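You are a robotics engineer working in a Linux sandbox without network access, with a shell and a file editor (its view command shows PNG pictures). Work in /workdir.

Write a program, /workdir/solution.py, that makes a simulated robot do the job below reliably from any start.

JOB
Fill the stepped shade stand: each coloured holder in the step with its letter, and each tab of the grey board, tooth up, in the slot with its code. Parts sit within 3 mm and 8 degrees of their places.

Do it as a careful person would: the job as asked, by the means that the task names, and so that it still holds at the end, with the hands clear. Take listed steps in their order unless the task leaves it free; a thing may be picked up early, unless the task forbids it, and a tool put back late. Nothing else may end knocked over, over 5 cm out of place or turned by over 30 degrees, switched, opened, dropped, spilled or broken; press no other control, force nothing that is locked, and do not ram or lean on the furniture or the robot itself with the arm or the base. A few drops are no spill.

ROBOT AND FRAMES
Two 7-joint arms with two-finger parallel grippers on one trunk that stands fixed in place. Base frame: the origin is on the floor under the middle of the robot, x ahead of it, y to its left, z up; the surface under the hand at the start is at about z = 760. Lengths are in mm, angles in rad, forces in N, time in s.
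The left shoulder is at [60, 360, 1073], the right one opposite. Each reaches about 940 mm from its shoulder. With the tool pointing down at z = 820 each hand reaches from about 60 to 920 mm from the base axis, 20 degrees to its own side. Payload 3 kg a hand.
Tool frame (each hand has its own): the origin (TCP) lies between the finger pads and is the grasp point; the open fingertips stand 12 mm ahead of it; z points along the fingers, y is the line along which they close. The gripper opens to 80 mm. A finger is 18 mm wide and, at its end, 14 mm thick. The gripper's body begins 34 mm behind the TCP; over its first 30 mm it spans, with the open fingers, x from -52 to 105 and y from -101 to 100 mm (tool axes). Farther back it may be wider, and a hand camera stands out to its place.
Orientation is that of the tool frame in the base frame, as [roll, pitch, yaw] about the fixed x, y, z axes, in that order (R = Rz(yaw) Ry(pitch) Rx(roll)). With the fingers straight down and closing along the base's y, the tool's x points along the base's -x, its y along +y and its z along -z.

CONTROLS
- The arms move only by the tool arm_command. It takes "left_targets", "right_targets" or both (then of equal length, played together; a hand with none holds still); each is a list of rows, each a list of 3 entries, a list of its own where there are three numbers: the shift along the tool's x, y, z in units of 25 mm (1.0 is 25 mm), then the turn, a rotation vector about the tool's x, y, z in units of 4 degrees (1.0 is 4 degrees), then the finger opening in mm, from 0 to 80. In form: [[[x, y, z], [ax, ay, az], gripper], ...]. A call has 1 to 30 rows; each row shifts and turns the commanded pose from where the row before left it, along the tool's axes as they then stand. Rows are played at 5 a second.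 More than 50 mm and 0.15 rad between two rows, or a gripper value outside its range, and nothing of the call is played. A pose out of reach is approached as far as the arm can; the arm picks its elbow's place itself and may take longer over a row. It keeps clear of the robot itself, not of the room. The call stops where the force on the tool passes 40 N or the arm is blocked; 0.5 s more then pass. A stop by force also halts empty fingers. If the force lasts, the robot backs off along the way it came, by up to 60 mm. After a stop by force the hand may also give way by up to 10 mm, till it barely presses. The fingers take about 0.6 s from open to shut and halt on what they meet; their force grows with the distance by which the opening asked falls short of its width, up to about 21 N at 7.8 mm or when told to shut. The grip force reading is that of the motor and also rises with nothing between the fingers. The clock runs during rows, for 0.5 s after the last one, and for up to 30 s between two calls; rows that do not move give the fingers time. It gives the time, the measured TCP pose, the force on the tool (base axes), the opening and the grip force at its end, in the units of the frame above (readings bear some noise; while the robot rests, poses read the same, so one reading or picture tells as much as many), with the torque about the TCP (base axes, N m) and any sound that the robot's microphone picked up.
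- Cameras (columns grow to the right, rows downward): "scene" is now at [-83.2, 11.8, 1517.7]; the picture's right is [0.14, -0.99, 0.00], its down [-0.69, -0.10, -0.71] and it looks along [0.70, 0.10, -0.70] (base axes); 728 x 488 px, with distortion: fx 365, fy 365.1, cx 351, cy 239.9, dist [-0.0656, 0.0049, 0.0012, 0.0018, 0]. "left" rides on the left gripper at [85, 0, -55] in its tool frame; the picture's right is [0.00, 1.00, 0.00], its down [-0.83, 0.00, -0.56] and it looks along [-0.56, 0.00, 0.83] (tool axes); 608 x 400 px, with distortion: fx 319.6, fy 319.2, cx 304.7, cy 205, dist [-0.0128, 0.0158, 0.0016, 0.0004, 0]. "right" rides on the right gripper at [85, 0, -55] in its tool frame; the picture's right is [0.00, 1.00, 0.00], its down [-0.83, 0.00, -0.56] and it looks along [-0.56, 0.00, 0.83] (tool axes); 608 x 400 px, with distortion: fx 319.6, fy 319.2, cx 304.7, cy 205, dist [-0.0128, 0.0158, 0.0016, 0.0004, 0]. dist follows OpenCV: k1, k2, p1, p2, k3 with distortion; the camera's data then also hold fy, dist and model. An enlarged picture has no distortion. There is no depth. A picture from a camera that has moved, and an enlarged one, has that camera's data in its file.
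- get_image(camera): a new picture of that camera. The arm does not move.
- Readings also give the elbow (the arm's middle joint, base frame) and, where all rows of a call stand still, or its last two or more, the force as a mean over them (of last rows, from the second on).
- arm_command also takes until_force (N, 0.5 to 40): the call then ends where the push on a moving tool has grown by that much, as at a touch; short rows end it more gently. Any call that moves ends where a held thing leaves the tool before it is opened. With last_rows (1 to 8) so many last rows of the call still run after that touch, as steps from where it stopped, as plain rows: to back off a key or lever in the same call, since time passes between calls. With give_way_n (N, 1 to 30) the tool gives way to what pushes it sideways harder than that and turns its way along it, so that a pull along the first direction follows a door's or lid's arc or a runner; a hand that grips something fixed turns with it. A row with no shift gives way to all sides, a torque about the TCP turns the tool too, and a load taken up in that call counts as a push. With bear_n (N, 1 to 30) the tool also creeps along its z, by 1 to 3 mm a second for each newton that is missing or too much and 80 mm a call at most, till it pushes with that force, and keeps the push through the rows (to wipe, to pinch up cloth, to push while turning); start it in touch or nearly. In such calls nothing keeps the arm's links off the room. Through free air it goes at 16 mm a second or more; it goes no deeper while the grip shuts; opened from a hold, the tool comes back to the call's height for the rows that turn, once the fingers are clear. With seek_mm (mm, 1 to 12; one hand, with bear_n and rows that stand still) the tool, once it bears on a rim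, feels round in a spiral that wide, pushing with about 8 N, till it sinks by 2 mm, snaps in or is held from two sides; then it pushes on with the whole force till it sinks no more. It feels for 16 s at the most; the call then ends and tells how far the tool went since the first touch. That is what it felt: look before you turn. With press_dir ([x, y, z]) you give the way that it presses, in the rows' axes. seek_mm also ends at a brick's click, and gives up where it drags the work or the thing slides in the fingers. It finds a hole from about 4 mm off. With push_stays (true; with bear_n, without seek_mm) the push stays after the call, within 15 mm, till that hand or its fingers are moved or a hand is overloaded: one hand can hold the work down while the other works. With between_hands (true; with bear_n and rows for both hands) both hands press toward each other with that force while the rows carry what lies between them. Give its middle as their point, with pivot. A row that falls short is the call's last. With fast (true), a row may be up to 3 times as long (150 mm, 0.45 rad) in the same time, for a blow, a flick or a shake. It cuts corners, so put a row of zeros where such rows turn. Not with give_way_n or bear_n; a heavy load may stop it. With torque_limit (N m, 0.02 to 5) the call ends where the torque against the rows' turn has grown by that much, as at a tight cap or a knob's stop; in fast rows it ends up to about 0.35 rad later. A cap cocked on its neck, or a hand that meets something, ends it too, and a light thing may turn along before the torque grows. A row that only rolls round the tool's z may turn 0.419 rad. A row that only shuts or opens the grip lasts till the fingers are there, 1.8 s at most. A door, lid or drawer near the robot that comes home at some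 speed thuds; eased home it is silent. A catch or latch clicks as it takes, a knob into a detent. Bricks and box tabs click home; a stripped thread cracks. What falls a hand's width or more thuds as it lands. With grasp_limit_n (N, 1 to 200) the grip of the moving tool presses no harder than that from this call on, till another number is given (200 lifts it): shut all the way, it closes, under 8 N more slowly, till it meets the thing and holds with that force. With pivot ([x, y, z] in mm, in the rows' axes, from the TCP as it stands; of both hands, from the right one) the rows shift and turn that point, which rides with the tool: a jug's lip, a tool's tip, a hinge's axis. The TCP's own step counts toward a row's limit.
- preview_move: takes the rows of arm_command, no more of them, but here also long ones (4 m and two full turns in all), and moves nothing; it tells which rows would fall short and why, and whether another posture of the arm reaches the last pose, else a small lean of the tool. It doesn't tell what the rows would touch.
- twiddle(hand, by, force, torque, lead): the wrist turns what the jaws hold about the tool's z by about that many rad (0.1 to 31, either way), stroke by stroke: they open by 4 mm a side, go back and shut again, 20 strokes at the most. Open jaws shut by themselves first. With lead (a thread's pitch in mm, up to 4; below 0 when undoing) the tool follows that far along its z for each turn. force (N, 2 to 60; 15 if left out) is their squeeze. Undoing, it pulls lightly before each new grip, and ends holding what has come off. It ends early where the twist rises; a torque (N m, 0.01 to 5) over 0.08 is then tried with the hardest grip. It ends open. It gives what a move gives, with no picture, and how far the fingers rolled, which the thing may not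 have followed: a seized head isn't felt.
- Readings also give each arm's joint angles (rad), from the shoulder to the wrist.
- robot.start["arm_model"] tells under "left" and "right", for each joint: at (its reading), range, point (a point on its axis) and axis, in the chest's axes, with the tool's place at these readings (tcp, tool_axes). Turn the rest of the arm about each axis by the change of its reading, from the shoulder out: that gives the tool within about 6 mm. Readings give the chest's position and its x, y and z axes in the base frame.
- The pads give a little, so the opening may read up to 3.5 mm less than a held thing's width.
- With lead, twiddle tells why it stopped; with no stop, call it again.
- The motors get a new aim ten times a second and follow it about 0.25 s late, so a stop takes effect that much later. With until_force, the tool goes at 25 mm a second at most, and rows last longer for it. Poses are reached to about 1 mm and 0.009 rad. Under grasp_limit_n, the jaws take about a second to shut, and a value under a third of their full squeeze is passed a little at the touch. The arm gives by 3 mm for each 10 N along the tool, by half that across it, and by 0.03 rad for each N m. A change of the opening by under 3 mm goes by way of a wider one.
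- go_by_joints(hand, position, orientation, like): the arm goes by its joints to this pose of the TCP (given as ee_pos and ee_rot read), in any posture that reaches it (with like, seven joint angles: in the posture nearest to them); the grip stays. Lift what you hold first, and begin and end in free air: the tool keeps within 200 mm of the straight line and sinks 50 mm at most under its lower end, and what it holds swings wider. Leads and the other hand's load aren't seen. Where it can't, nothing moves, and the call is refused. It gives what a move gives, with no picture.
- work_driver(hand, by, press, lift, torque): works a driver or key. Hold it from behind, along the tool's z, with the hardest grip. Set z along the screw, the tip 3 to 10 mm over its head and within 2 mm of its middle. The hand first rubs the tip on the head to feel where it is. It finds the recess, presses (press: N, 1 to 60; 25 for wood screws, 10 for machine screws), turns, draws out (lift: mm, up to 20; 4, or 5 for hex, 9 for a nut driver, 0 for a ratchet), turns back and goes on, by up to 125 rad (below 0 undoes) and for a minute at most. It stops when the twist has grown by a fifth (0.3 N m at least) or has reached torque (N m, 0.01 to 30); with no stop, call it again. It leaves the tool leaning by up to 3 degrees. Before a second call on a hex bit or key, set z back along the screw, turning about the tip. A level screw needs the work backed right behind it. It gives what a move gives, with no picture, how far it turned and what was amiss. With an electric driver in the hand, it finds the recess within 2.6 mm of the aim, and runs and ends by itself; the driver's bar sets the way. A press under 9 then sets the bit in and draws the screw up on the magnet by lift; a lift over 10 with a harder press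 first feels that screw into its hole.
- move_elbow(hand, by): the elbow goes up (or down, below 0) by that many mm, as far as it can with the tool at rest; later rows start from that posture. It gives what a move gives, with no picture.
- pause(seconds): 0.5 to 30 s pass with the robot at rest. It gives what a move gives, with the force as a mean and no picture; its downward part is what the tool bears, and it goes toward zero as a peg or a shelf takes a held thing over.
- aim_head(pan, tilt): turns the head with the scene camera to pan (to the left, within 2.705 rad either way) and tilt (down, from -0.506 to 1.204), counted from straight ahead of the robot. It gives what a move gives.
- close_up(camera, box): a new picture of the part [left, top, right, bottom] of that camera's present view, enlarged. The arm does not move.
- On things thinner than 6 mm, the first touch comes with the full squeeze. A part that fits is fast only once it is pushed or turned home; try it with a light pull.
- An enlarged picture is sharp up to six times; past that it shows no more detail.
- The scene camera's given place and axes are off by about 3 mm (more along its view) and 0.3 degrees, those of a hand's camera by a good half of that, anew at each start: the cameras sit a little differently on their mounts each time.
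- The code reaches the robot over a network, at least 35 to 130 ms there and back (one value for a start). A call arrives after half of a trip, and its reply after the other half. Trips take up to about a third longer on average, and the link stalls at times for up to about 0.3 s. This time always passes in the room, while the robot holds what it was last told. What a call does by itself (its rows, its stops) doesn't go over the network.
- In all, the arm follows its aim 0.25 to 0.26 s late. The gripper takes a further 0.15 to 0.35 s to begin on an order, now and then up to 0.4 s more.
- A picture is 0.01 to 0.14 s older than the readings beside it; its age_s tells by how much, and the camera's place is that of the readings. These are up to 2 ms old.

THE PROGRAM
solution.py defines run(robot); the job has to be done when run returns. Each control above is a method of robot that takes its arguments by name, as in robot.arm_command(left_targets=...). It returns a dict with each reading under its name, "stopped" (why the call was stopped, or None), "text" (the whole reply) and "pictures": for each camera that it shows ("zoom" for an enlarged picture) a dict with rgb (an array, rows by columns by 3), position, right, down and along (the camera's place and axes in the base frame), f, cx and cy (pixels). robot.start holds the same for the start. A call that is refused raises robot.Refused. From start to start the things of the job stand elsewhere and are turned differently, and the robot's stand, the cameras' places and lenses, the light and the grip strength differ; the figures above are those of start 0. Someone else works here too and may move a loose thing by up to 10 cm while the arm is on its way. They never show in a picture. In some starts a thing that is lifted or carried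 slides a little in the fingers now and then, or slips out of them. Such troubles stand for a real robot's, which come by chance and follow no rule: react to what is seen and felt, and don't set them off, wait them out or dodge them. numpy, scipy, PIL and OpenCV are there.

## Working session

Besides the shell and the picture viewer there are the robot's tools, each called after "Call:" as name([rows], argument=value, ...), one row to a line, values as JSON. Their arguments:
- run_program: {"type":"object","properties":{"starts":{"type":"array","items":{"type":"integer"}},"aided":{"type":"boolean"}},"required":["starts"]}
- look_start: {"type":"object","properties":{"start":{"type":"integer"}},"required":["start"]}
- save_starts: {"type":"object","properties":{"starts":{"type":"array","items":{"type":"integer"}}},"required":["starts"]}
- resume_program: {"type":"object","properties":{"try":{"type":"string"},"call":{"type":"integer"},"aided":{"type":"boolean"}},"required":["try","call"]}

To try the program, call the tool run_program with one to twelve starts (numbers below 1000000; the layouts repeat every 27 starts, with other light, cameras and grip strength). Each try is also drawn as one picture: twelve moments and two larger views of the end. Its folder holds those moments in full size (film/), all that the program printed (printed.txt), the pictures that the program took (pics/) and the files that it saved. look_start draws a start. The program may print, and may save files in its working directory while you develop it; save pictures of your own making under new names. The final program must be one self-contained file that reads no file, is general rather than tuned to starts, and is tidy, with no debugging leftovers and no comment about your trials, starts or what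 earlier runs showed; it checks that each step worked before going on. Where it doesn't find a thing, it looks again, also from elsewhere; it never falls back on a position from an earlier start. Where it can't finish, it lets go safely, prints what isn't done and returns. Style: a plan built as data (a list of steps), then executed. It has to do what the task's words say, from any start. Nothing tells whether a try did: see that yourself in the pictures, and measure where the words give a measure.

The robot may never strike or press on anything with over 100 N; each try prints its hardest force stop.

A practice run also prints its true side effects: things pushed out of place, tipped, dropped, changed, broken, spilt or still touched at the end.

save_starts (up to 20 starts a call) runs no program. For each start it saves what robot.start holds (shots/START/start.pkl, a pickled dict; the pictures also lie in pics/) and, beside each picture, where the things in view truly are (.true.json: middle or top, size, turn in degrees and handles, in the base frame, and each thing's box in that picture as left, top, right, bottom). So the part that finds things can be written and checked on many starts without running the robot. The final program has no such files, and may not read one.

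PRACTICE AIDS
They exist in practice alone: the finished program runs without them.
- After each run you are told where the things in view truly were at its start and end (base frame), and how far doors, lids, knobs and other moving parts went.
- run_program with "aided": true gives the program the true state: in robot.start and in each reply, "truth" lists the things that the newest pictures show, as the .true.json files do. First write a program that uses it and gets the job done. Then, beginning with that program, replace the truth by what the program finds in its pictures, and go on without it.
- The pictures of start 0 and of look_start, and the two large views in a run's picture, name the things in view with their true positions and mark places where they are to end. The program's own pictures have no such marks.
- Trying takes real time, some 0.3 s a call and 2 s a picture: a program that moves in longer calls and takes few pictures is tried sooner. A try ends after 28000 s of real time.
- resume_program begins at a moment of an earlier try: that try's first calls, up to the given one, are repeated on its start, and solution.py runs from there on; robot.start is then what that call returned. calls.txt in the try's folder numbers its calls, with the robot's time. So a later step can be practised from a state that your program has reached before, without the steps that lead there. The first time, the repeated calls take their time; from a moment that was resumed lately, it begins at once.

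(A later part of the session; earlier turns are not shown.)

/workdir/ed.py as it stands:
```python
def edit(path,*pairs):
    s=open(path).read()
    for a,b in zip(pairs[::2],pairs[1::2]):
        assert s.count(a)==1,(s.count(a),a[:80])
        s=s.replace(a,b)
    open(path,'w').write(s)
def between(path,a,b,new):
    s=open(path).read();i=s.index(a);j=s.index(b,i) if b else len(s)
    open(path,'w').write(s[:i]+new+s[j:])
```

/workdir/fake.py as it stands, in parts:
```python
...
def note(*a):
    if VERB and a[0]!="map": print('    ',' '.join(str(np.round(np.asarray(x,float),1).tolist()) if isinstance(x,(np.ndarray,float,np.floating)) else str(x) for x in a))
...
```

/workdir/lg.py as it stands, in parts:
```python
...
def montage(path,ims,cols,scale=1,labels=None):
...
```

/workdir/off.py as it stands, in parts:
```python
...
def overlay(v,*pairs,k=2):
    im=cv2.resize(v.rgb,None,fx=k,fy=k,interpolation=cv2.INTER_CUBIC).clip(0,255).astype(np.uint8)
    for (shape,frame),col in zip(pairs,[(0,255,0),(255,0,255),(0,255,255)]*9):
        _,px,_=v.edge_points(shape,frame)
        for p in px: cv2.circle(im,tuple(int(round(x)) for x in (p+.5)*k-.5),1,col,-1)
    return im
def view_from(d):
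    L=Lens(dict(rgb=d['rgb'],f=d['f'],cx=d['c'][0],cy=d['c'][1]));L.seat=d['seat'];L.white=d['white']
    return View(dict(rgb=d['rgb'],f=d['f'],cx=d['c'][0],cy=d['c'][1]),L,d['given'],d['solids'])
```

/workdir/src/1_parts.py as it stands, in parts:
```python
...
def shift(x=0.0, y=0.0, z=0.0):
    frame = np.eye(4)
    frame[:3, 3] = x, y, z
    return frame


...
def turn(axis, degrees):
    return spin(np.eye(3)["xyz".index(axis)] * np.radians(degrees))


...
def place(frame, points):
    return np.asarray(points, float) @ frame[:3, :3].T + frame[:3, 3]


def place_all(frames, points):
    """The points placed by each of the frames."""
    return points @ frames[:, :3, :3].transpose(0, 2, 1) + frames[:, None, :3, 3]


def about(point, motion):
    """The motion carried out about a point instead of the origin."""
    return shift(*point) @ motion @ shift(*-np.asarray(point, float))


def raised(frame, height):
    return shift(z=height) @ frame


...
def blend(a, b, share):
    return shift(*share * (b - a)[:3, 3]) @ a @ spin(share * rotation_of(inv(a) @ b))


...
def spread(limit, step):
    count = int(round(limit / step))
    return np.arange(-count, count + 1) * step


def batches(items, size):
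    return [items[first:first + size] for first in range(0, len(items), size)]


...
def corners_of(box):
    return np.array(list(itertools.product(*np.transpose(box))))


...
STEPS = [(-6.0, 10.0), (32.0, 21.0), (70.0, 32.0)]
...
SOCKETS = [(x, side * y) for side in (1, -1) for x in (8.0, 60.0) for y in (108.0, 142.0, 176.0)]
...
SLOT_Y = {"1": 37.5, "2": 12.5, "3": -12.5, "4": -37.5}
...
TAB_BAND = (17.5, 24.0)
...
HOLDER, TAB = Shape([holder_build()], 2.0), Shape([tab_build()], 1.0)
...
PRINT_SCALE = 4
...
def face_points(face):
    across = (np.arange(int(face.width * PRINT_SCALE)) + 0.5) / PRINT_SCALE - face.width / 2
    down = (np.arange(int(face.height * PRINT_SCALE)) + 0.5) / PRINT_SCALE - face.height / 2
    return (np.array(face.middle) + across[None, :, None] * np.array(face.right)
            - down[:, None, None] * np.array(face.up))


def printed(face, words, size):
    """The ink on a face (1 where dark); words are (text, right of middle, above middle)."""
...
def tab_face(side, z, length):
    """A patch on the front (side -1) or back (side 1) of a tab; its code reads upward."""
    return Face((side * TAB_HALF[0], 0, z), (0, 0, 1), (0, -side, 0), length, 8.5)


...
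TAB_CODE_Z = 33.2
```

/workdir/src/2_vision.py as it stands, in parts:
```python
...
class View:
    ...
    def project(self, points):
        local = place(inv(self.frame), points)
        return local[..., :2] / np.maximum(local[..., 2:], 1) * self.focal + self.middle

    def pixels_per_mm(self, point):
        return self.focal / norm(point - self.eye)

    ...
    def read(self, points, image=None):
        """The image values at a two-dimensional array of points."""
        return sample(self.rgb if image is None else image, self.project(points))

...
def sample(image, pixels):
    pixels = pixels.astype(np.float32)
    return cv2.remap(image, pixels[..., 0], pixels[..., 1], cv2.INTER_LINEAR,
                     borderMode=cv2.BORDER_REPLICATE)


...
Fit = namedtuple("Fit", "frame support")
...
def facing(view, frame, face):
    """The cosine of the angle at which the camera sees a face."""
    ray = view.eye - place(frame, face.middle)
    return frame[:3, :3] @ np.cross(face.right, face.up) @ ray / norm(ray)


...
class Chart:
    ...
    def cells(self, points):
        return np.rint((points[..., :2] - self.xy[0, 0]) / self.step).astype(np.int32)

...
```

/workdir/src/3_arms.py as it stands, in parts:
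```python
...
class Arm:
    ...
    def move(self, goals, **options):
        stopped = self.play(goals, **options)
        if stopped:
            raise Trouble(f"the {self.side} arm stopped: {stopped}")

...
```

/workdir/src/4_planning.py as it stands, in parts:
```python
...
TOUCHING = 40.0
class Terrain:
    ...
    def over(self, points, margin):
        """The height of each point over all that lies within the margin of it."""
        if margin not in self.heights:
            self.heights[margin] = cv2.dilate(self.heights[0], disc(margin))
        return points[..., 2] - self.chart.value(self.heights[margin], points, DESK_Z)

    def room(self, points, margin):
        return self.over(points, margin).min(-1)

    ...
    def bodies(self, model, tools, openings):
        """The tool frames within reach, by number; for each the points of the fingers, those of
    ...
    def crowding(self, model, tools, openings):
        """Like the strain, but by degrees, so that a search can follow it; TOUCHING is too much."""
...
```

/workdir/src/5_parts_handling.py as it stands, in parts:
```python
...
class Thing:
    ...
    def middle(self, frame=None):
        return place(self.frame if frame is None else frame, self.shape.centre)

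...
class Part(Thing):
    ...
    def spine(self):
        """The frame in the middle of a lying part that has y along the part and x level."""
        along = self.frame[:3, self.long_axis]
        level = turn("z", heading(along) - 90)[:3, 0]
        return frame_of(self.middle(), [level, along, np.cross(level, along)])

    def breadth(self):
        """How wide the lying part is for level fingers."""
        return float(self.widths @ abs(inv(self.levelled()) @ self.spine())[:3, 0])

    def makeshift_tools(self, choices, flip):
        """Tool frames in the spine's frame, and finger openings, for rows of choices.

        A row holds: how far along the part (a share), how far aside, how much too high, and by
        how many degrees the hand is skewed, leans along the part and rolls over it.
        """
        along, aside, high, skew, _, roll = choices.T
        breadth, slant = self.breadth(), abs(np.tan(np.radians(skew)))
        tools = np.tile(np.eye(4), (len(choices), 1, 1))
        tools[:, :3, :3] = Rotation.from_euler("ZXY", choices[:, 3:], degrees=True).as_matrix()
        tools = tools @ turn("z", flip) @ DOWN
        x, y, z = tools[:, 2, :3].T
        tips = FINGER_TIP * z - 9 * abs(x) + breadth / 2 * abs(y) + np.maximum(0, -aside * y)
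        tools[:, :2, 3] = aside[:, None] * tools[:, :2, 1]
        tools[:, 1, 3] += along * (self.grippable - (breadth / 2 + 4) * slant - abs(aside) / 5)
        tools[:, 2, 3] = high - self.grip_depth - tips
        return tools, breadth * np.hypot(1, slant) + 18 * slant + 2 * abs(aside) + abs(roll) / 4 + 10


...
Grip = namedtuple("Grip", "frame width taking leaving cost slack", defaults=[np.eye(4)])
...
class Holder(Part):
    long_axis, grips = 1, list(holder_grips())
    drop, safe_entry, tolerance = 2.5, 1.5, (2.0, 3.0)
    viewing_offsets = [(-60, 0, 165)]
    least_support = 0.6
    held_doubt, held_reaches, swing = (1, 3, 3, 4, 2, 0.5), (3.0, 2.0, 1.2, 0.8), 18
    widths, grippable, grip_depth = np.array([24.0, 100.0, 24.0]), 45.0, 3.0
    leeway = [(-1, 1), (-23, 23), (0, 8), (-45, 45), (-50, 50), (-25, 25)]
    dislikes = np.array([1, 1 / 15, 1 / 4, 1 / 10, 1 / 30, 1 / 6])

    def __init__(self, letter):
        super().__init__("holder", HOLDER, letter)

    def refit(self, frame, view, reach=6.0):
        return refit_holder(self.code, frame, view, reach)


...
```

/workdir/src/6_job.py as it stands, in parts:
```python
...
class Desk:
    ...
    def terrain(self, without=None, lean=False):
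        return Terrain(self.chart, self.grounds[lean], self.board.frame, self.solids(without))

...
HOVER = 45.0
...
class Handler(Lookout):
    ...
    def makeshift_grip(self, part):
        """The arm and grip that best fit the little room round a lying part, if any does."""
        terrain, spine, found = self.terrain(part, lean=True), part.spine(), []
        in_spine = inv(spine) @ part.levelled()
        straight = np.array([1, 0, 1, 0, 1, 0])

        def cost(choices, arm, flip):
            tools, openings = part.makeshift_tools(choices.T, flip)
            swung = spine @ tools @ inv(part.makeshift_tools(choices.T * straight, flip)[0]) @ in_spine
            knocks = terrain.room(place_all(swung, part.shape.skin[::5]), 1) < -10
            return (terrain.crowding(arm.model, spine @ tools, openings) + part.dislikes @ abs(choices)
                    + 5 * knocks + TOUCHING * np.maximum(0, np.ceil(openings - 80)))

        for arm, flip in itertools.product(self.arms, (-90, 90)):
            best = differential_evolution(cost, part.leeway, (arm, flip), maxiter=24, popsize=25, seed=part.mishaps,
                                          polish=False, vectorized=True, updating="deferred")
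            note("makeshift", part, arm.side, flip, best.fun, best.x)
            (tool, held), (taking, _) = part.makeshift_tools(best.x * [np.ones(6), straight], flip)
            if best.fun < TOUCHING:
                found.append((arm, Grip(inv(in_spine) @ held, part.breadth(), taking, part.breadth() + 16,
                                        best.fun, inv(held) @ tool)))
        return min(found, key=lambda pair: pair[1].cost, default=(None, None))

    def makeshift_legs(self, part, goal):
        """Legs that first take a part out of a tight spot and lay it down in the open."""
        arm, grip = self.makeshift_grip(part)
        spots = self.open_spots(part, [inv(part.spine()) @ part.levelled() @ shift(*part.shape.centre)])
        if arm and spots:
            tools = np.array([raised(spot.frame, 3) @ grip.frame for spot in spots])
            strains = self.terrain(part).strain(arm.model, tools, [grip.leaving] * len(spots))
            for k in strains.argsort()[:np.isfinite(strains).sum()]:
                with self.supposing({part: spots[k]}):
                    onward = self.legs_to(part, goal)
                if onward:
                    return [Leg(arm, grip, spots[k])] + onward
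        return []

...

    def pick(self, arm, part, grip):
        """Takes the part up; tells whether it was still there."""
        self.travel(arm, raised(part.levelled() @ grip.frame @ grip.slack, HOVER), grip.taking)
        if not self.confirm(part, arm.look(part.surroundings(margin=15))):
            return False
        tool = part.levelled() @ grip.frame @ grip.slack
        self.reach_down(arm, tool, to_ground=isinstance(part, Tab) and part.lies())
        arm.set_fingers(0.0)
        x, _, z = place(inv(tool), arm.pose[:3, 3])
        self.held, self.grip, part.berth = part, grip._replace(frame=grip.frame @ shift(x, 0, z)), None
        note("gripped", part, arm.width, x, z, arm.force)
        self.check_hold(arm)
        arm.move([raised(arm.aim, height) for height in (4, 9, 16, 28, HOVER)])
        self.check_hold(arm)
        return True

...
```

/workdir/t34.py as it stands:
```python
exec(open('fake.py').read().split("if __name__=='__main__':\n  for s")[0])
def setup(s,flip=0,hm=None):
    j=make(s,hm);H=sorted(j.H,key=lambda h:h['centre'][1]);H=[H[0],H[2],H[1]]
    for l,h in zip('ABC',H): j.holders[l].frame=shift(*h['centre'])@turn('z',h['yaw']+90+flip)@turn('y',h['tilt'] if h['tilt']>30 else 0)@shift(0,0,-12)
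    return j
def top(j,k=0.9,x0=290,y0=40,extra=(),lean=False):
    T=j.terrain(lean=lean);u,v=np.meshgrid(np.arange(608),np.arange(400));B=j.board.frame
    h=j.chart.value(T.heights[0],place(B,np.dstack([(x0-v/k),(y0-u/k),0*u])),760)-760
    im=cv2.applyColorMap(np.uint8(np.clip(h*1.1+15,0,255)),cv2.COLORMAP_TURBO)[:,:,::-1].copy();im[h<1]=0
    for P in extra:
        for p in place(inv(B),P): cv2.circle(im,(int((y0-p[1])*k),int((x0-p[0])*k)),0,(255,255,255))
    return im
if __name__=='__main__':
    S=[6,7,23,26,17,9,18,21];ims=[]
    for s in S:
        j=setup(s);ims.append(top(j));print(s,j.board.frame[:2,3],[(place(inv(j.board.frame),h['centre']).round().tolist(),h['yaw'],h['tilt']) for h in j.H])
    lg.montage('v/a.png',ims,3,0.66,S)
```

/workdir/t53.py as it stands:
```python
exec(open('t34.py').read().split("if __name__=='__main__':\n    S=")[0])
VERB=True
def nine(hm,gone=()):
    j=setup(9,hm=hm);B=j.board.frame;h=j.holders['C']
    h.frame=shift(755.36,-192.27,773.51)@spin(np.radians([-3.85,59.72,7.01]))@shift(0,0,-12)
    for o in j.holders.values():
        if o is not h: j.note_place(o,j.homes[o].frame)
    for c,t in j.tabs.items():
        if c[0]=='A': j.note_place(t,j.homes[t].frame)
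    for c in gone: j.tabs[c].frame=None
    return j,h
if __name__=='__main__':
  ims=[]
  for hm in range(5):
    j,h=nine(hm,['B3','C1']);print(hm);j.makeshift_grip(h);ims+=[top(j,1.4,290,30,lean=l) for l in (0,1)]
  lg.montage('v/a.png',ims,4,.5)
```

View /workdir/v/a.png

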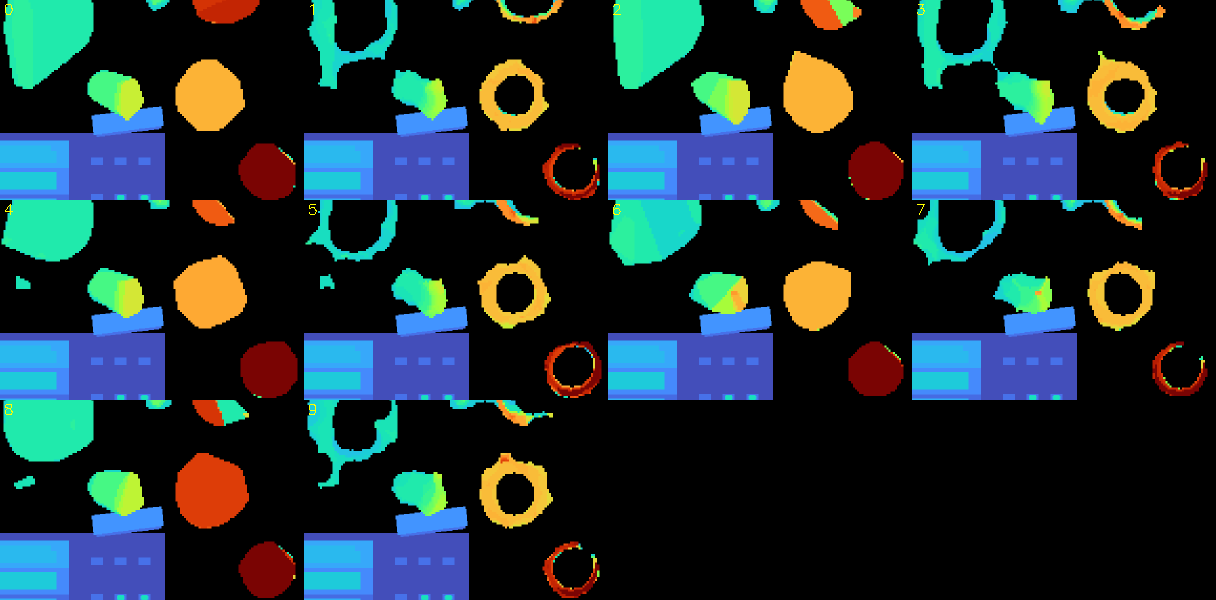

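```bash
cd /workdir && export OMP_NUM_THREADS=1 && cat > t55.py <<'E'
exec(open('t53.py').read().split("if __name__=='__main__':\n  ims")[0])
j,h=nine(0,['B3','C1']);B=j.board.frame;T=j.terrain(h,lean=True);arm=j.arms[1]
def pen(ch,flip):
    tools,op=h.makeshift_tools(np.atleast_2d(ch),flip);tools=h.spine()@tools
    chosen,f,b,_=T.bodies(arm.model,tools,op);return tools,chosen,f,b
dist={z:ndimage.distance_transform_edt(T.heights[0]>760+z)-ndimage.distance_transform_edt(T.heights[0]<=760+z) for z in range(0,260,4)}
D=np.float32([dist[z] for z in sorted(dist)])
def depth(P):
    c=T.chart.cells(P);k=np.clip((P[...,2]-760)//4,0,len(D)-1).astype(int);return np.minimum(D[k,np.clip(c[...,0],0,D.shape[1]-1),np.clip(c[...,1],0,D.shape[2]-1)],np.maximum(-T.over(P,0),-99)+99*(T.over(P,0)>0))
for flip in (-90,90):
  for rng in ((-1.08,-.5),(.5,1.08)):
    def cost(ch):
        tools,chosen,f,b=pen(ch.T,flip);c=np.full(len(tools),99.);c[chosen]=np.maximum(depth(b).max(1),depth(f).max(1)-1)+.01*h.dislikes@abs(ch)[:,chosen];return c
    r=differential_evolution(cost,[rng,(-23,23),(0,8),(-20,20),(-50,50),(-25,25)],maxiter=30,popsize=12,seed=0,polish=False,vectorized=True,updating='deferred')
    tools,_,f,b=pen(r.x,flip);d=depth(b)[0];print(flip,r.fun,r.x,depth(f).max())
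    bad=b[0][d>d.max()-2]
    for p in bad[::max(1,len(bad)//5)]: print('    ',place(inv(tools[0]),p).round(),place(inv(B),p).round()+(0,0,6))
E
python3 t55.py
```

```text
-90 2.2809074422450766 [ -1.05 -22.9    3.48  -6.87   1.07  -1.91] 1.0
     [ 15. -89. -34.] [   7. -179.   56.]
     [ 21.  48. -68.] [ 143. -172.   95.]
     [ 21.  53. -51.] [ 149. -172.   78.]
     [-31.  40. -75.] [ 136. -225.  101.]
     [-54.  11. -60.] [ 108. -248.   84.]
-90 -1.9469450084323068 [  1.08   0.15   7.77  16.54 -16.77  -0.36] -1.0
     [   3. -101.  -34.] [  12. -139.   63.]
     [-54.  -6. -44.] [ 120. -147.   90.]
     [-54.  -0. -44.] [ 125. -145.   90.]
     [-54.   6. -44.] [ 131. -143.   90.]
     [110. -15. -48.] [47. -7. 47.]
90 2.060096118576726 [ -0.98  21.34   7.26 -15.33   4.31  -0.67] 3.0
     [  21.  -77. -102.] [ 171. -224.  131.]
     [  21.  -59. -108.] [ 153. -222.  137.]
     [-21. -48. -62.] [ 148. -175.   94.]
     [-21. -42. -34.] [ 142. -172.   66.]
     [ 31. -40. -97.] [ 132. -228.  125.]
     [-38. -17. -60.] [ 120. -154.   93.]
90 -1.960572428490687 [  1.08   0.16   3.79  10.27 -24.83  -0.3 ] -1.0
     [ 15. -48. -34.] [154. -92.  66.]
     [ 15. -42. -34.] [148. -94.  66.]
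     [  9. 101. -34.] [  11. -133.   63.]
```

```bash
cd /workdir && export OMP_NUM_THREADS=1 && cat > p.py <<'E'
from ed import *
edit('src/5_parts_handling.py',
'''        tools[:, 1, 3] += along * (self.grippable - (breadth / 2 + 4) * slant - abs(aside) / 5)
''','''        tools[:, 1, 3] += along * (self.grippable - breadth / 2 * slant - abs(aside) / 5) - 7 * tools[:, 1, 2]
''','np.array([24.0, 100.0, 24.0]), 45.0, 3.0','np.array([24.0, 100.0, 24.0]), 46.0, 3.0',
'''(0, 8), (-45, 45), (-50, 50), (-25, 25)]
    dislikes = np.array([1, 1 / 15, 1 / 4, 1 / 10,''','''(0, 8), (-45, 45), (-50, 50), (-25, 25)]
    dislikes = np.array([1, 1 / 15, 1 / 4, 1 / 4,''')
between('src/6_job.py','        for arm, flip in itertools.product(self.arms, (-90, 90)):','    def makeshift_legs','''        for arm, end, flip in itertools.product(self.arms, part.leeway[0], (-90, 90)):
            bounds = [sorted((0, end))] + part.leeway[1:]
            best = differential_evolution(cost, bounds, (arm, flip), maxiter=24, popsize=16, seed=part.mishaps,
                                          polish=False, vectorized=True, updating="deferred")
            note("makeshift", part, arm.side, flip, best.fun, best.x)
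            (tool, held), (taking, _) = part.makeshift_tools(best.x * [np.ones(6), straight], flip)
            if best.fun < TOUCHING:
                found.append((arm, Grip(inv(in_spine) @ held, part.breadth(), taking, part.breadth() + 16,
                                        best.fun, inv(held) @ tool)))
        return min(found, key=lambda pair: pair[1].cost, default=(None, None))

''')
edit('src/6_job.py','''        arm.move([raised(arm.aim, height) for height in (4, 9, 16, 28, HOVER)])
''','''        arm.move(self.way_up(arm))
''','''    def pick(self, arm, part, grip):''','''    def way_up(self, arm):
        """Frames that lift the held part, and draw it out from under anything that overhangs it."""
        terrain, load = self.terrain(self.held, lean=True), place(inv(self.grip.frame), self.held.shape.skin)
        ways = []
        for x, y, yaw in sorted(itertools.product(spread(24, 6), repeat=3), key=norm):
            aside = shift(x, y) @ about(arm.aim[:3, 3], turn("z", yaw)) @ arm.aim
            ways.append([raised(blend(arm.aim, aside, share), height)
                         for height, share in ((4, 0), (9, 0), (18, 0.2), (30, 0.7), (HOVER, 1))])
            if terrain.room(place(ways[-1][-1], load), 4) > 0 and (len(ways) == 1 or terrain.crowding(
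                    arm.model, np.array(ways[-1][2:]), [arm.width] * 3).max() < TOUCHING):
                note("way up", x, y, yaw)
                return ways[-1]
        return ways[0]

    def pick(self, arm, part, grip):''')
E
python3 p.py; cat >> t53.py <<'E'
E
sed -i 's/j.makeshift_grip(h);ims/VERB=False;t=time.time();a,g=j.makeshift_grip(h);print(a and (a.side,g.cost,g.frame[:3,3],np.degrees(rotation_of(g.slack))),time.time()-t);ims/' t53.py; python3 t53.py
```

```text
0
('right', np.float64(21.59764354408597), array([-18.64,  45.28,  12.  ]), array([ 17.84,  -0.06, -34.45])) 28.5893292427063
1
('right', np.float64(22.012528829074512), array([-19.72,  48.93,  12.  ]), array([ 18.49,  -0.06, -33.34])) 32.33986163139343
2
('right', np.float64(18.443225665400227), array([-19.69,  48.25,  12.  ]), array([ 5.24, -0.11, -7.11])) 34.311259031295776
3
None 32.37068748474121
4
('right', np.float64(23.45382753508149), array([-15.83,  46.53,  12.  ]), array([ 19.21,   0.02, -34.26])) 30.3483829498291
```

```bash
cd /workdir && export OMP_NUM_THREADS=1 && cat > t56.py <<'E'
exec(open('off.py').read())
C=pickle.load(open('exp/drops.pkl','rb'))
ims=[]
for i,c in enumerate(C):
    B=c['board'];T=[t for t in c['truth'] if t['name']=='sample tab']
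    known=[(x,y) for x,y in SOCKETS]+[(x+6.1,y) for x,_ in STEPS for y in SLOT_Y.values()]
    old=[o['at'] for o in C[:i] if o['run']==c['run'] and o['at'] is not None]
    T=[t for t in T if (3<t['tilt'] or norm(place(inv(B),t['centre'])[:2]-known,axis=1).min()>3) and all(norm(t['centre']-o)>2 for o in old)]
    T.sort(key=lambda t:norm((t['centre']-c['spot'])[:2]));c['at']=np.array(T[0]['centre']) if T else None;c['t']=T[0] if T else None
    print(i,c['code'],len(c['views']),place(inv(B),c['spot'])[:2].round(),T and (place(inv(B),c['at']).round(),T[0]['yaw'],T[0]['tilt']))
    v=view_from(c['views'][0]);im=v.rgb.copy()
    if T: cv2.circle(im,tuple(v.project(c['at']).astype(int).tolist()),9,(0,255,0),2)
    ims.append(im)
pickle.dump(C,open('exp/drops.pkl','wb'))
lg.montage('v/a.png',ims,5,.45,[f"{i} {c['code']}" for i,c in enumerate(C)]);print(v.pixels_per_mm(c['spot']))
E
python3 t56.py
```

```text
0 A1 5 [  9. 143.] (array([-16., 148.,   3.]), -66.0, 87)
1 A3 5 [ -3. -12.] (array([ 37., -11.,  46.]), 133.0, 90)
2 B4 5 [  6. 177.] (array([ 40., 173.,   5.]), -4.0, 90)
3 B2 5 [37. 15.] (array([151., -81.,  -3.]), 161.0, 87)
4 B3 5 [54. 60.] (array([86., 58., 33.]), -90.0, 90)
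5 A4 5 [  46. -115.] (array([  18., -122.,    4.]), 83.0, 90)
6 A2 5 [ 39. 108.] (array([ 50., 107.,  27.]), -91.0, 19)
7 B3 5 [  60. -110.] (array([ 58., -89.,  25.]), -121.0, 62)
8 B1 5 [38. 39.] (array([ 62., 108.,  28.]), -90.0, 6)
9 C1 5 [78. 40.] (array([82.,  4., 61.]), -170.0, 90)
10 C2 5 [  24. -113.] (array([ 26., -88.,  16.]), -88.0, 65)
11 C3 5 [34. 81.] (array([60., 91.,  3.]), -102.0, 87)
12 A4 5 [  51. -112.] (array([  54., -113.,   28.]), -90.0, 9)
13 A1 5 [  9. 107.] (array([  6., 108.,  28.]), -90.0, 5)
14 A3 5 [  8. -76.] (array([-22., -76.,   3.]), -90.0, 87)
15 B1 5 [   8. -177.] (array([  57., -114.,   28.]), -90.0, 15)
16 B2 5 [39. 14.] (array([47., 89.,  3.]), -130.0, 87)
17 C2 5 [ 66. -19.] (array([ 49., -25.,  55.]), 99.0, 107)
18 C4 5 [77. 70.] (array([70., 97.,  4.]), -175.0, 90)
19 A3 5 [  1. -12.] []
20 C1 5 [   8. -109.] []
21 B1 5 [38. 40.] (array([-16.,  63.,  15.]), 0.0, 90)
22 C2 5 [  24. -113.] (array([  24., -114.,   28.]), -90.0, 0)
23 C3 5 [ 76. -13.] (array([ 57., -15.,  74.]), -77.0, 50)
4.688075497180872
```

View /workdir/v/a.png

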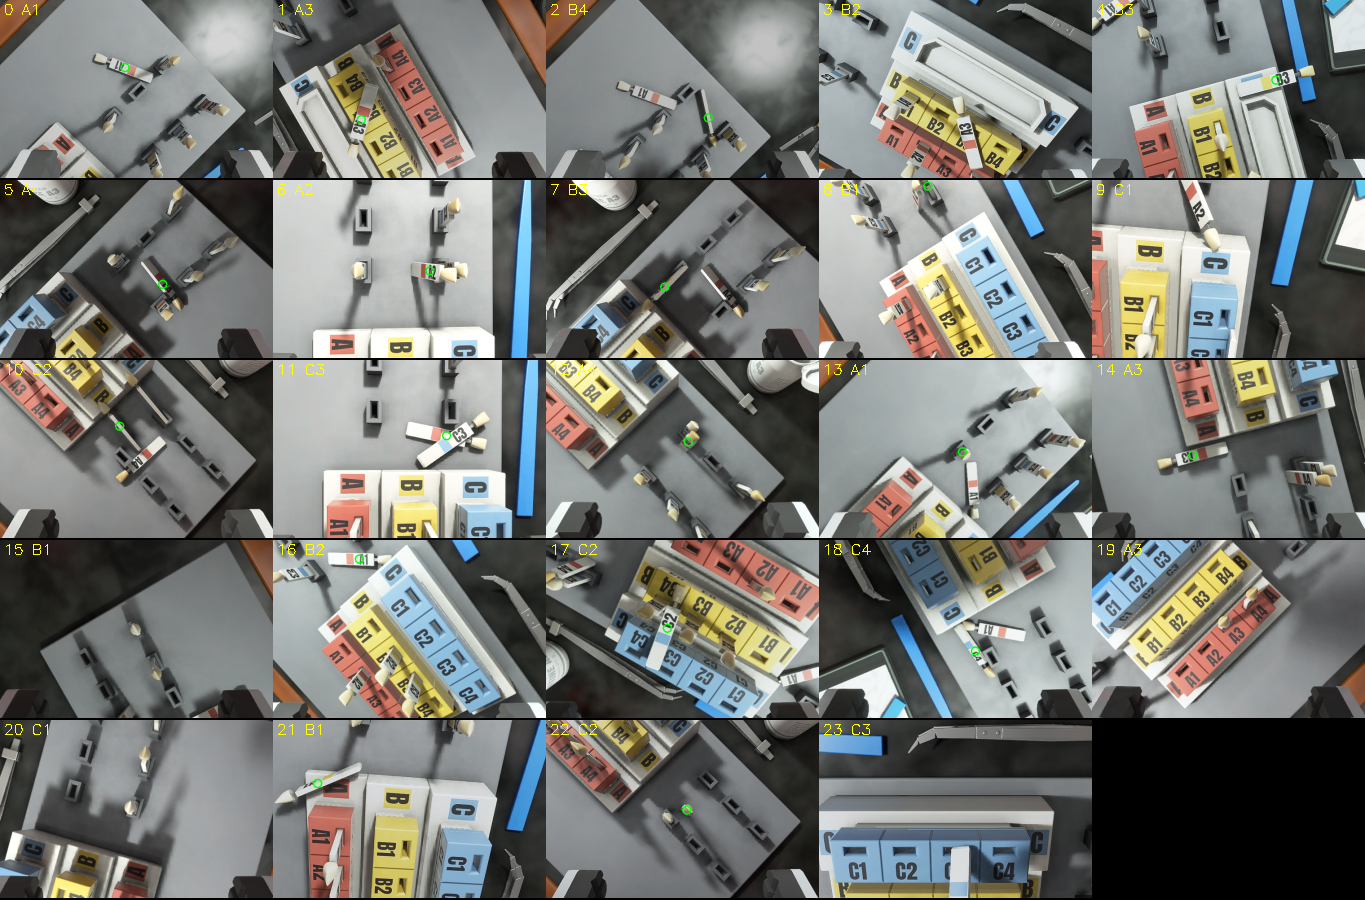

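```bash
cd /workdir && export OMP_NUM_THREADS=1 && sed -i 's/+ 5 \* knocks/+ 12 * knocks/' src/6_job.py && cat > tabfind.py <<'E'
LABEL = tab_face(-1, 27.5, 27)._replace(height=8)
LABEL_SCALE = 2
TAB_TURNS = [turn("z", yaw) @ turn("y", 90 - pitch) @ turn("z", roll)
             for pitch in (0, 25, -25, 50, 70, 90) for roll in ((0,) if pitch == 90 else (0, 45, -45, 90, -90))
             for yaw in range(0, 360, 12)]


@functools.lru_cache
def label_darkness(code):
    ink = printed(LABEL, [(code, TAB_CODE_Z - LABEL.middle[2], 0)], 8.6)
    z = face_points(LABEL)[..., 2]
    ink[(z > TAB_BAND[0]) & (z < TAB_BAND[1])] = 0.5
    shrink = LABEL_SCALE / PRINT_SCALE
    return cv2.resize(cv2.GaussianBlur(ink, (0, 0), 0.6 * PRINT_SCALE), None, None, shrink, shrink, cv2.INTER_AREA)


def guess_tab(code, view, spot, count=8):
    """Frames, about as far away as the spot, in which the view seems to show the tab's label."""
    label, scale = label_darkness(code), view.pixels_per_mm(spot)
    dark = cv2.GaussianBlur(-np.sqrt(view.rgb.min(2) + 4), (0, 0), 0.5 * scale)
    border = corners_of(((0, 0), dark.shape[::-1]))
    grain = np.random.default_rng(0).normal(0, 0.25, (900, 900)).astype(np.float32)
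    found = []
    for turned in TAB_TURNS:
        frame = shift(*spot) @ turned @ shift(*-np.array(LABEL.middle))
        if facing(view, frame, LABEL) < 0.4:
            continue
        middle, *ends = view.project(place(frame, LABEL.middle + np.array([(0, 0, 0), LABEL.right, LABEL.up])))
        axes = np.transpose(ends - middle) * (1, -1) / LABEL_SCALE
        reach = border @ inv(axes).T
        size = np.minimum(np.ptp(reach, axis=0), len(grain)).astype(int)
        flat = cv2.warpAffine(dark, np.c_[axes, axes @ reach.min(0)], size, flags=cv2.WARP_INVERSE_MAP | cv2.INTER_LINEAR)
        matches = cv2.matchTemplate(flat + grain[:size[1], :size[0]], label, cv2.TM_CCOEFF_NORMED)
        _, merit, _, corner = cv2.minMaxLoc(matches)
        pixel = axes @ (reach.min(0) + corner + (np.array(label.shape[::-1]) - 1) / 2)
        depth = place(inv(view.frame), spot)[2]
        point = place(view.frame, np.r_[(pixel - view.middle) / view.focal, 1] * depth)
        found.append(Fit(shift(*point - spot) @ frame, merit))
    return sorted(found, key=lambda fit: -fit.support)[:count]
E
cat > t57.py <<'E'
exec(open('off.py').read());exec(open('tabfind.py').read())
C=pickle.load(open('exp/drops.pkl','rb'));ims=[];lab=[];out={}
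for i,c in enumerate(C):
    T=np.array([t['centre'] for t in c['truth'] if t['name']=='sample tab']);spot=np.r_[c['spot'][:2],780];s='';best=(0,)
    for k,d in enumerate(c['views']):
        v=view_from(d);t=time.time();G=guess_tab(c['code'],v,spot,30);out[i,k]=G;g=G[0]
        ray=place(g.frame,TAB.centre)-v.eye;ray/=norm(ray);off=norm(np.cross(T-v.eye,ray),axis=1)
        s+=f' | {g.support:.2f} t{off.argmin():<2} {off.min():4.0f}'
        if g.support>best[0]: best=(g.support,v,g.frame,k)
    print(i,c['code'],s,round(time.time()-t,1),flush=True);ims.append(overlay(best[1],(TAB,best[2]),k=1));lab.append(f"{i} {c['code']} v{best[3]} {best[0]:.2f}")
pickle.dump({k:[tuple(g) for g in G] for k,G in out.items()},open('exp/guess.pkl','wb'));lg.montage('v/a.png',ims,5,.45,lab)
E
timeout 570 python3 t57.py
```

```text
0 A1  | 0.89 t0     0 | 0.86 t0     1 | 0.85 t0     1 | 0.83 t0     3 | 0.79 t0     4 4.1
1 A3  | 0.80 t2    11 | 0.85 t2     3 | 0.82 t3    11 | 0.86 t9    34 | 0.82 t3     1 4.2
2 B4  | 0.81 t10   10 | 0.81 t10   21 | 0.80 t7     1 | 0.79 t0     1 | 0.80 t7    26 4.5
3 B2  | 0.84 t1     1 | 0.88 t2     2 | 0.78 t1     1 | 0.82 t3     2 | 0.86 t2     1 5.4
4 B3  | 0.92 t6     0 | 0.84 t1    31 | 0.91 t6     1 | 0.89 t6     1 | 0.89 t6     1 6.8
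5 A4  | 0.85 t3     3 | 0.81 t3     1 | 0.80 t8    68 | 0.88 t3     1 | 0.77 t6    34 2.8
6 A2  | 0.79 t1    13 | 0.84 t1     1 | 0.80 t5     9 | 0.79 t11   13 | 0.81 t7     1 5.4
7 B3  | 0.78 t3    21 | 0.82 t3    19 | 0.83 t2    59 | 0.88 t3     1 | 0.75 t3     9 3.4
8 B1  | 0.79 t0     1 | 0.81 t1     0 | 0.80 t4    13 | 0.83 t4    12 | 0.80 t2    30 5.4
9 C1  | 0.79 t1     1 | 0.84 t1     2 | 0.76 t1     7 | 0.80 t7    29 | 0.74 t1    16 4.9
10 C2  | 0.76 t3    46 | 0.88 t9     1 | 0.74 t9    11 | 0.80 t3    68 | 0.76 t3    45 7.9
11 C3  | 0.94 t10    1 | 0.80 t11    1 | 0.92 t10    1 | 0.83 t10    3 | 0.92 t10    1 9.3
12 A4  | 0.70 t8    73 | 0.84 t3     1 | 0.75 t2    51 | 0.78 t6     9 | 0.78 t6     1 8.0
13 A1  | 0.81 t0     1 | 0.77 t7     0 | 0.81 t0     2 | 0.84 t0     1 | 0.88 t0     1 5.3
14 A3  | 0.77 t8    72 | 0.83 t1    47 | 0.81 t8     8 | 0.78 t8    66 | 0.83 t3    24 5.2
15 B1  | 0.81 t4    43 | 0.85 t4     0 | 0.77 t3    20 | 0.83 t4    47 | 0.83 t4     2 6.0
16 B2  | 0.82 t0     1 | 0.85 t1    20 | 0.79 t5    28 | 0.83 t6    21 | 0.85 t0    46 6.9
17 C2  | 0.86 t9    33 | 0.77 t2    11 | 0.78 t5     7 | 0.83 t3     2 | 0.78 t6     8 5.9
```

View /workdir/v/a.png

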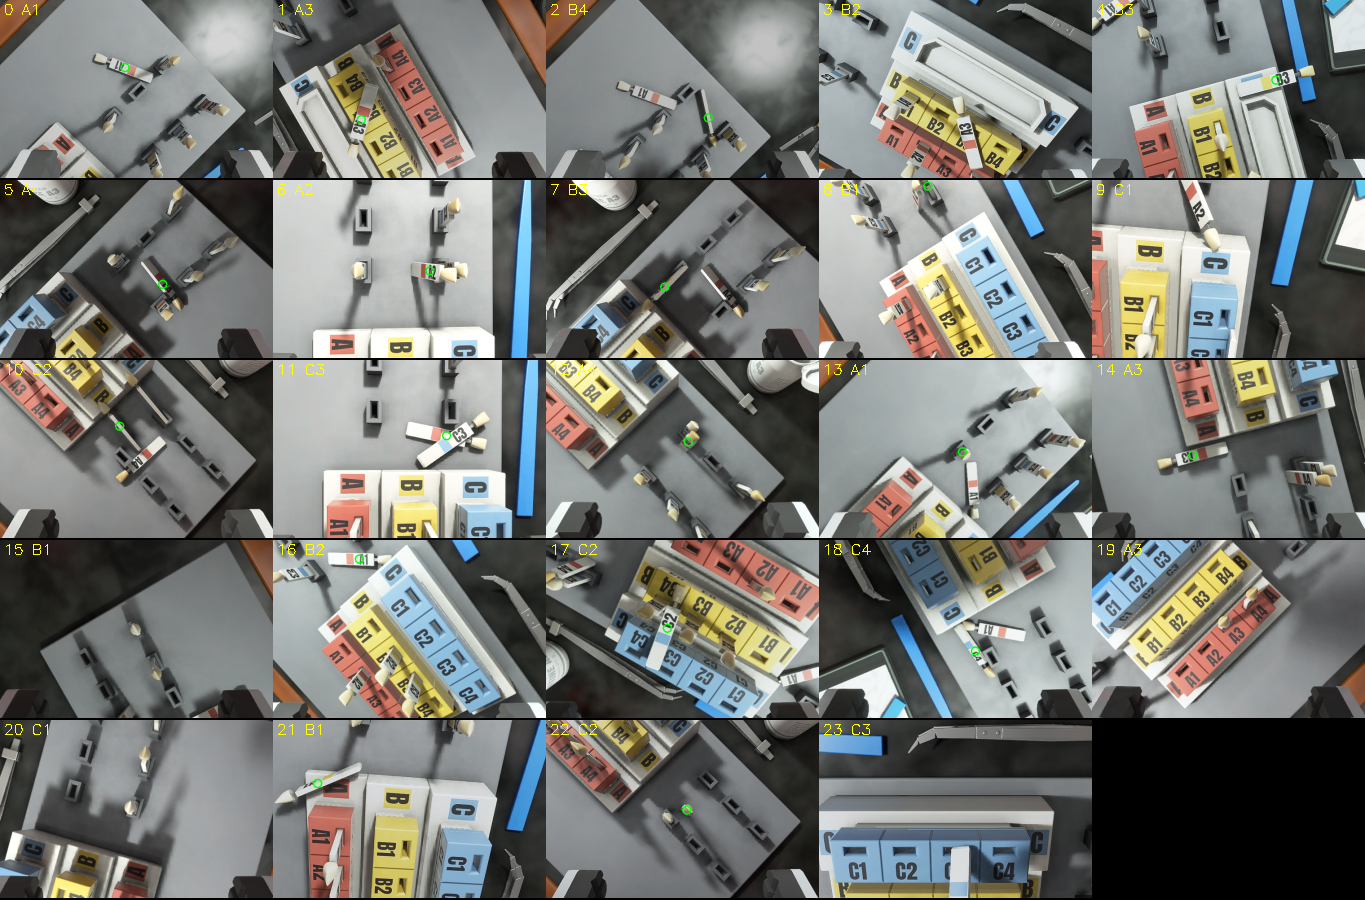

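```bash
cd /workdir && export OMP_NUM_THREADS=1 && cat > tabfind.py <<'E'
BAND_TINTS = {"A": (0.8, -0.35, -0.45), "B": (0.5, 0.3, -0.8), "C": (-0.72, 0.05, 0.68)}
TAB_TURNS = np.array([turn("z", yaw) @ turn("y", 90 - pitch) @ turn("z", roll)
                      for pitch in (0, 25, -25, 50, 70, 90) for roll in (0, 45, -45, 90, -90)
                      for yaw in range(0, 360, 10) if pitch < 90 or roll == 0])
LABEL = tab_face(-1, 27.5, 26)._replace(height=8)


def tint(view, letter):
    """How strongly each pixel leans toward the colour that goes with a letter, from 0 to 1."""
    colour = np.log(cv2.GaussianBlur(view.rgb, (0, 0), 1) / np.float32(view.lens.white / view.lens.white.mean()) + 15)
    colour -= colour.mean(2, keepdims=True)
    toward = colour @ np.float32(BAND_TINTS[letter])
    return np.clip((toward - 2 * np.sqrt(np.maximum((colour ** 2).sum(2) - toward ** 2, 0))) / 0.15, 0, 1)


def label_matches(code, view, frames, images):
    """How well the view shows the tab's print and band for each of the frames."""
    spots = face_points(LABEL)[2::4, 2::4].reshape(-1, 3)
    ink = cv2.GaussianBlur(printed(LABEL, [(code, TAB_CODE_Z - LABEL.middle[2], 0)], 8.6), (0, 0), 2.5)[2::4, 2::4].ravel()
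    band = abs(spots[:, 2] - np.mean(TAB_BAND)) < 2.5
    lettered, plain = spots[:, 2] > TAB_BAND[1] + 1, abs(spots[:, 2] - np.mean(TAB_BAND)) > 4
    ink = ink[lettered] - ink[lettered].mean()
    matches = []
    for batch in batches(frames, 2000):
        dark, colour = np.moveaxis(sample(images, view.project(place_all(batch, spots))), -1, 0)
        dark = dark[:, lettered] - dark[:, lettered].mean(1, keepdims=True)
        matches.append(dark @ ink / norm(ink) / (norm(dark, axis=1) + 2)
                       + 0.4 * (colour[:, band].mean(1) - colour[:, plain].mean(1) - 1))
    return np.concatenate(matches)
E
cat > t58.py <<'E'
exec(open('off.py').read());exec(open('tabfind.py').read())
C=pickle.load(open('exp/drops.pkl','rb'));ims=[];lab=[]
for i,k in ((0,0),(1,0),(4,0),(5,3),(11,0),(17,0),(18,0),(7,3),(21,1),(23,1)):
    c=C[i];v=view_from(c['views'][k]);ims+=[v.rgb,255*tint(v,c['code'][0])];lab+=[f"{i} {c['code']}"]*2
lg.montage('v/a.png',ims,4,.5,lab)
E
python3 t58.py
```

```text
(no output)
```

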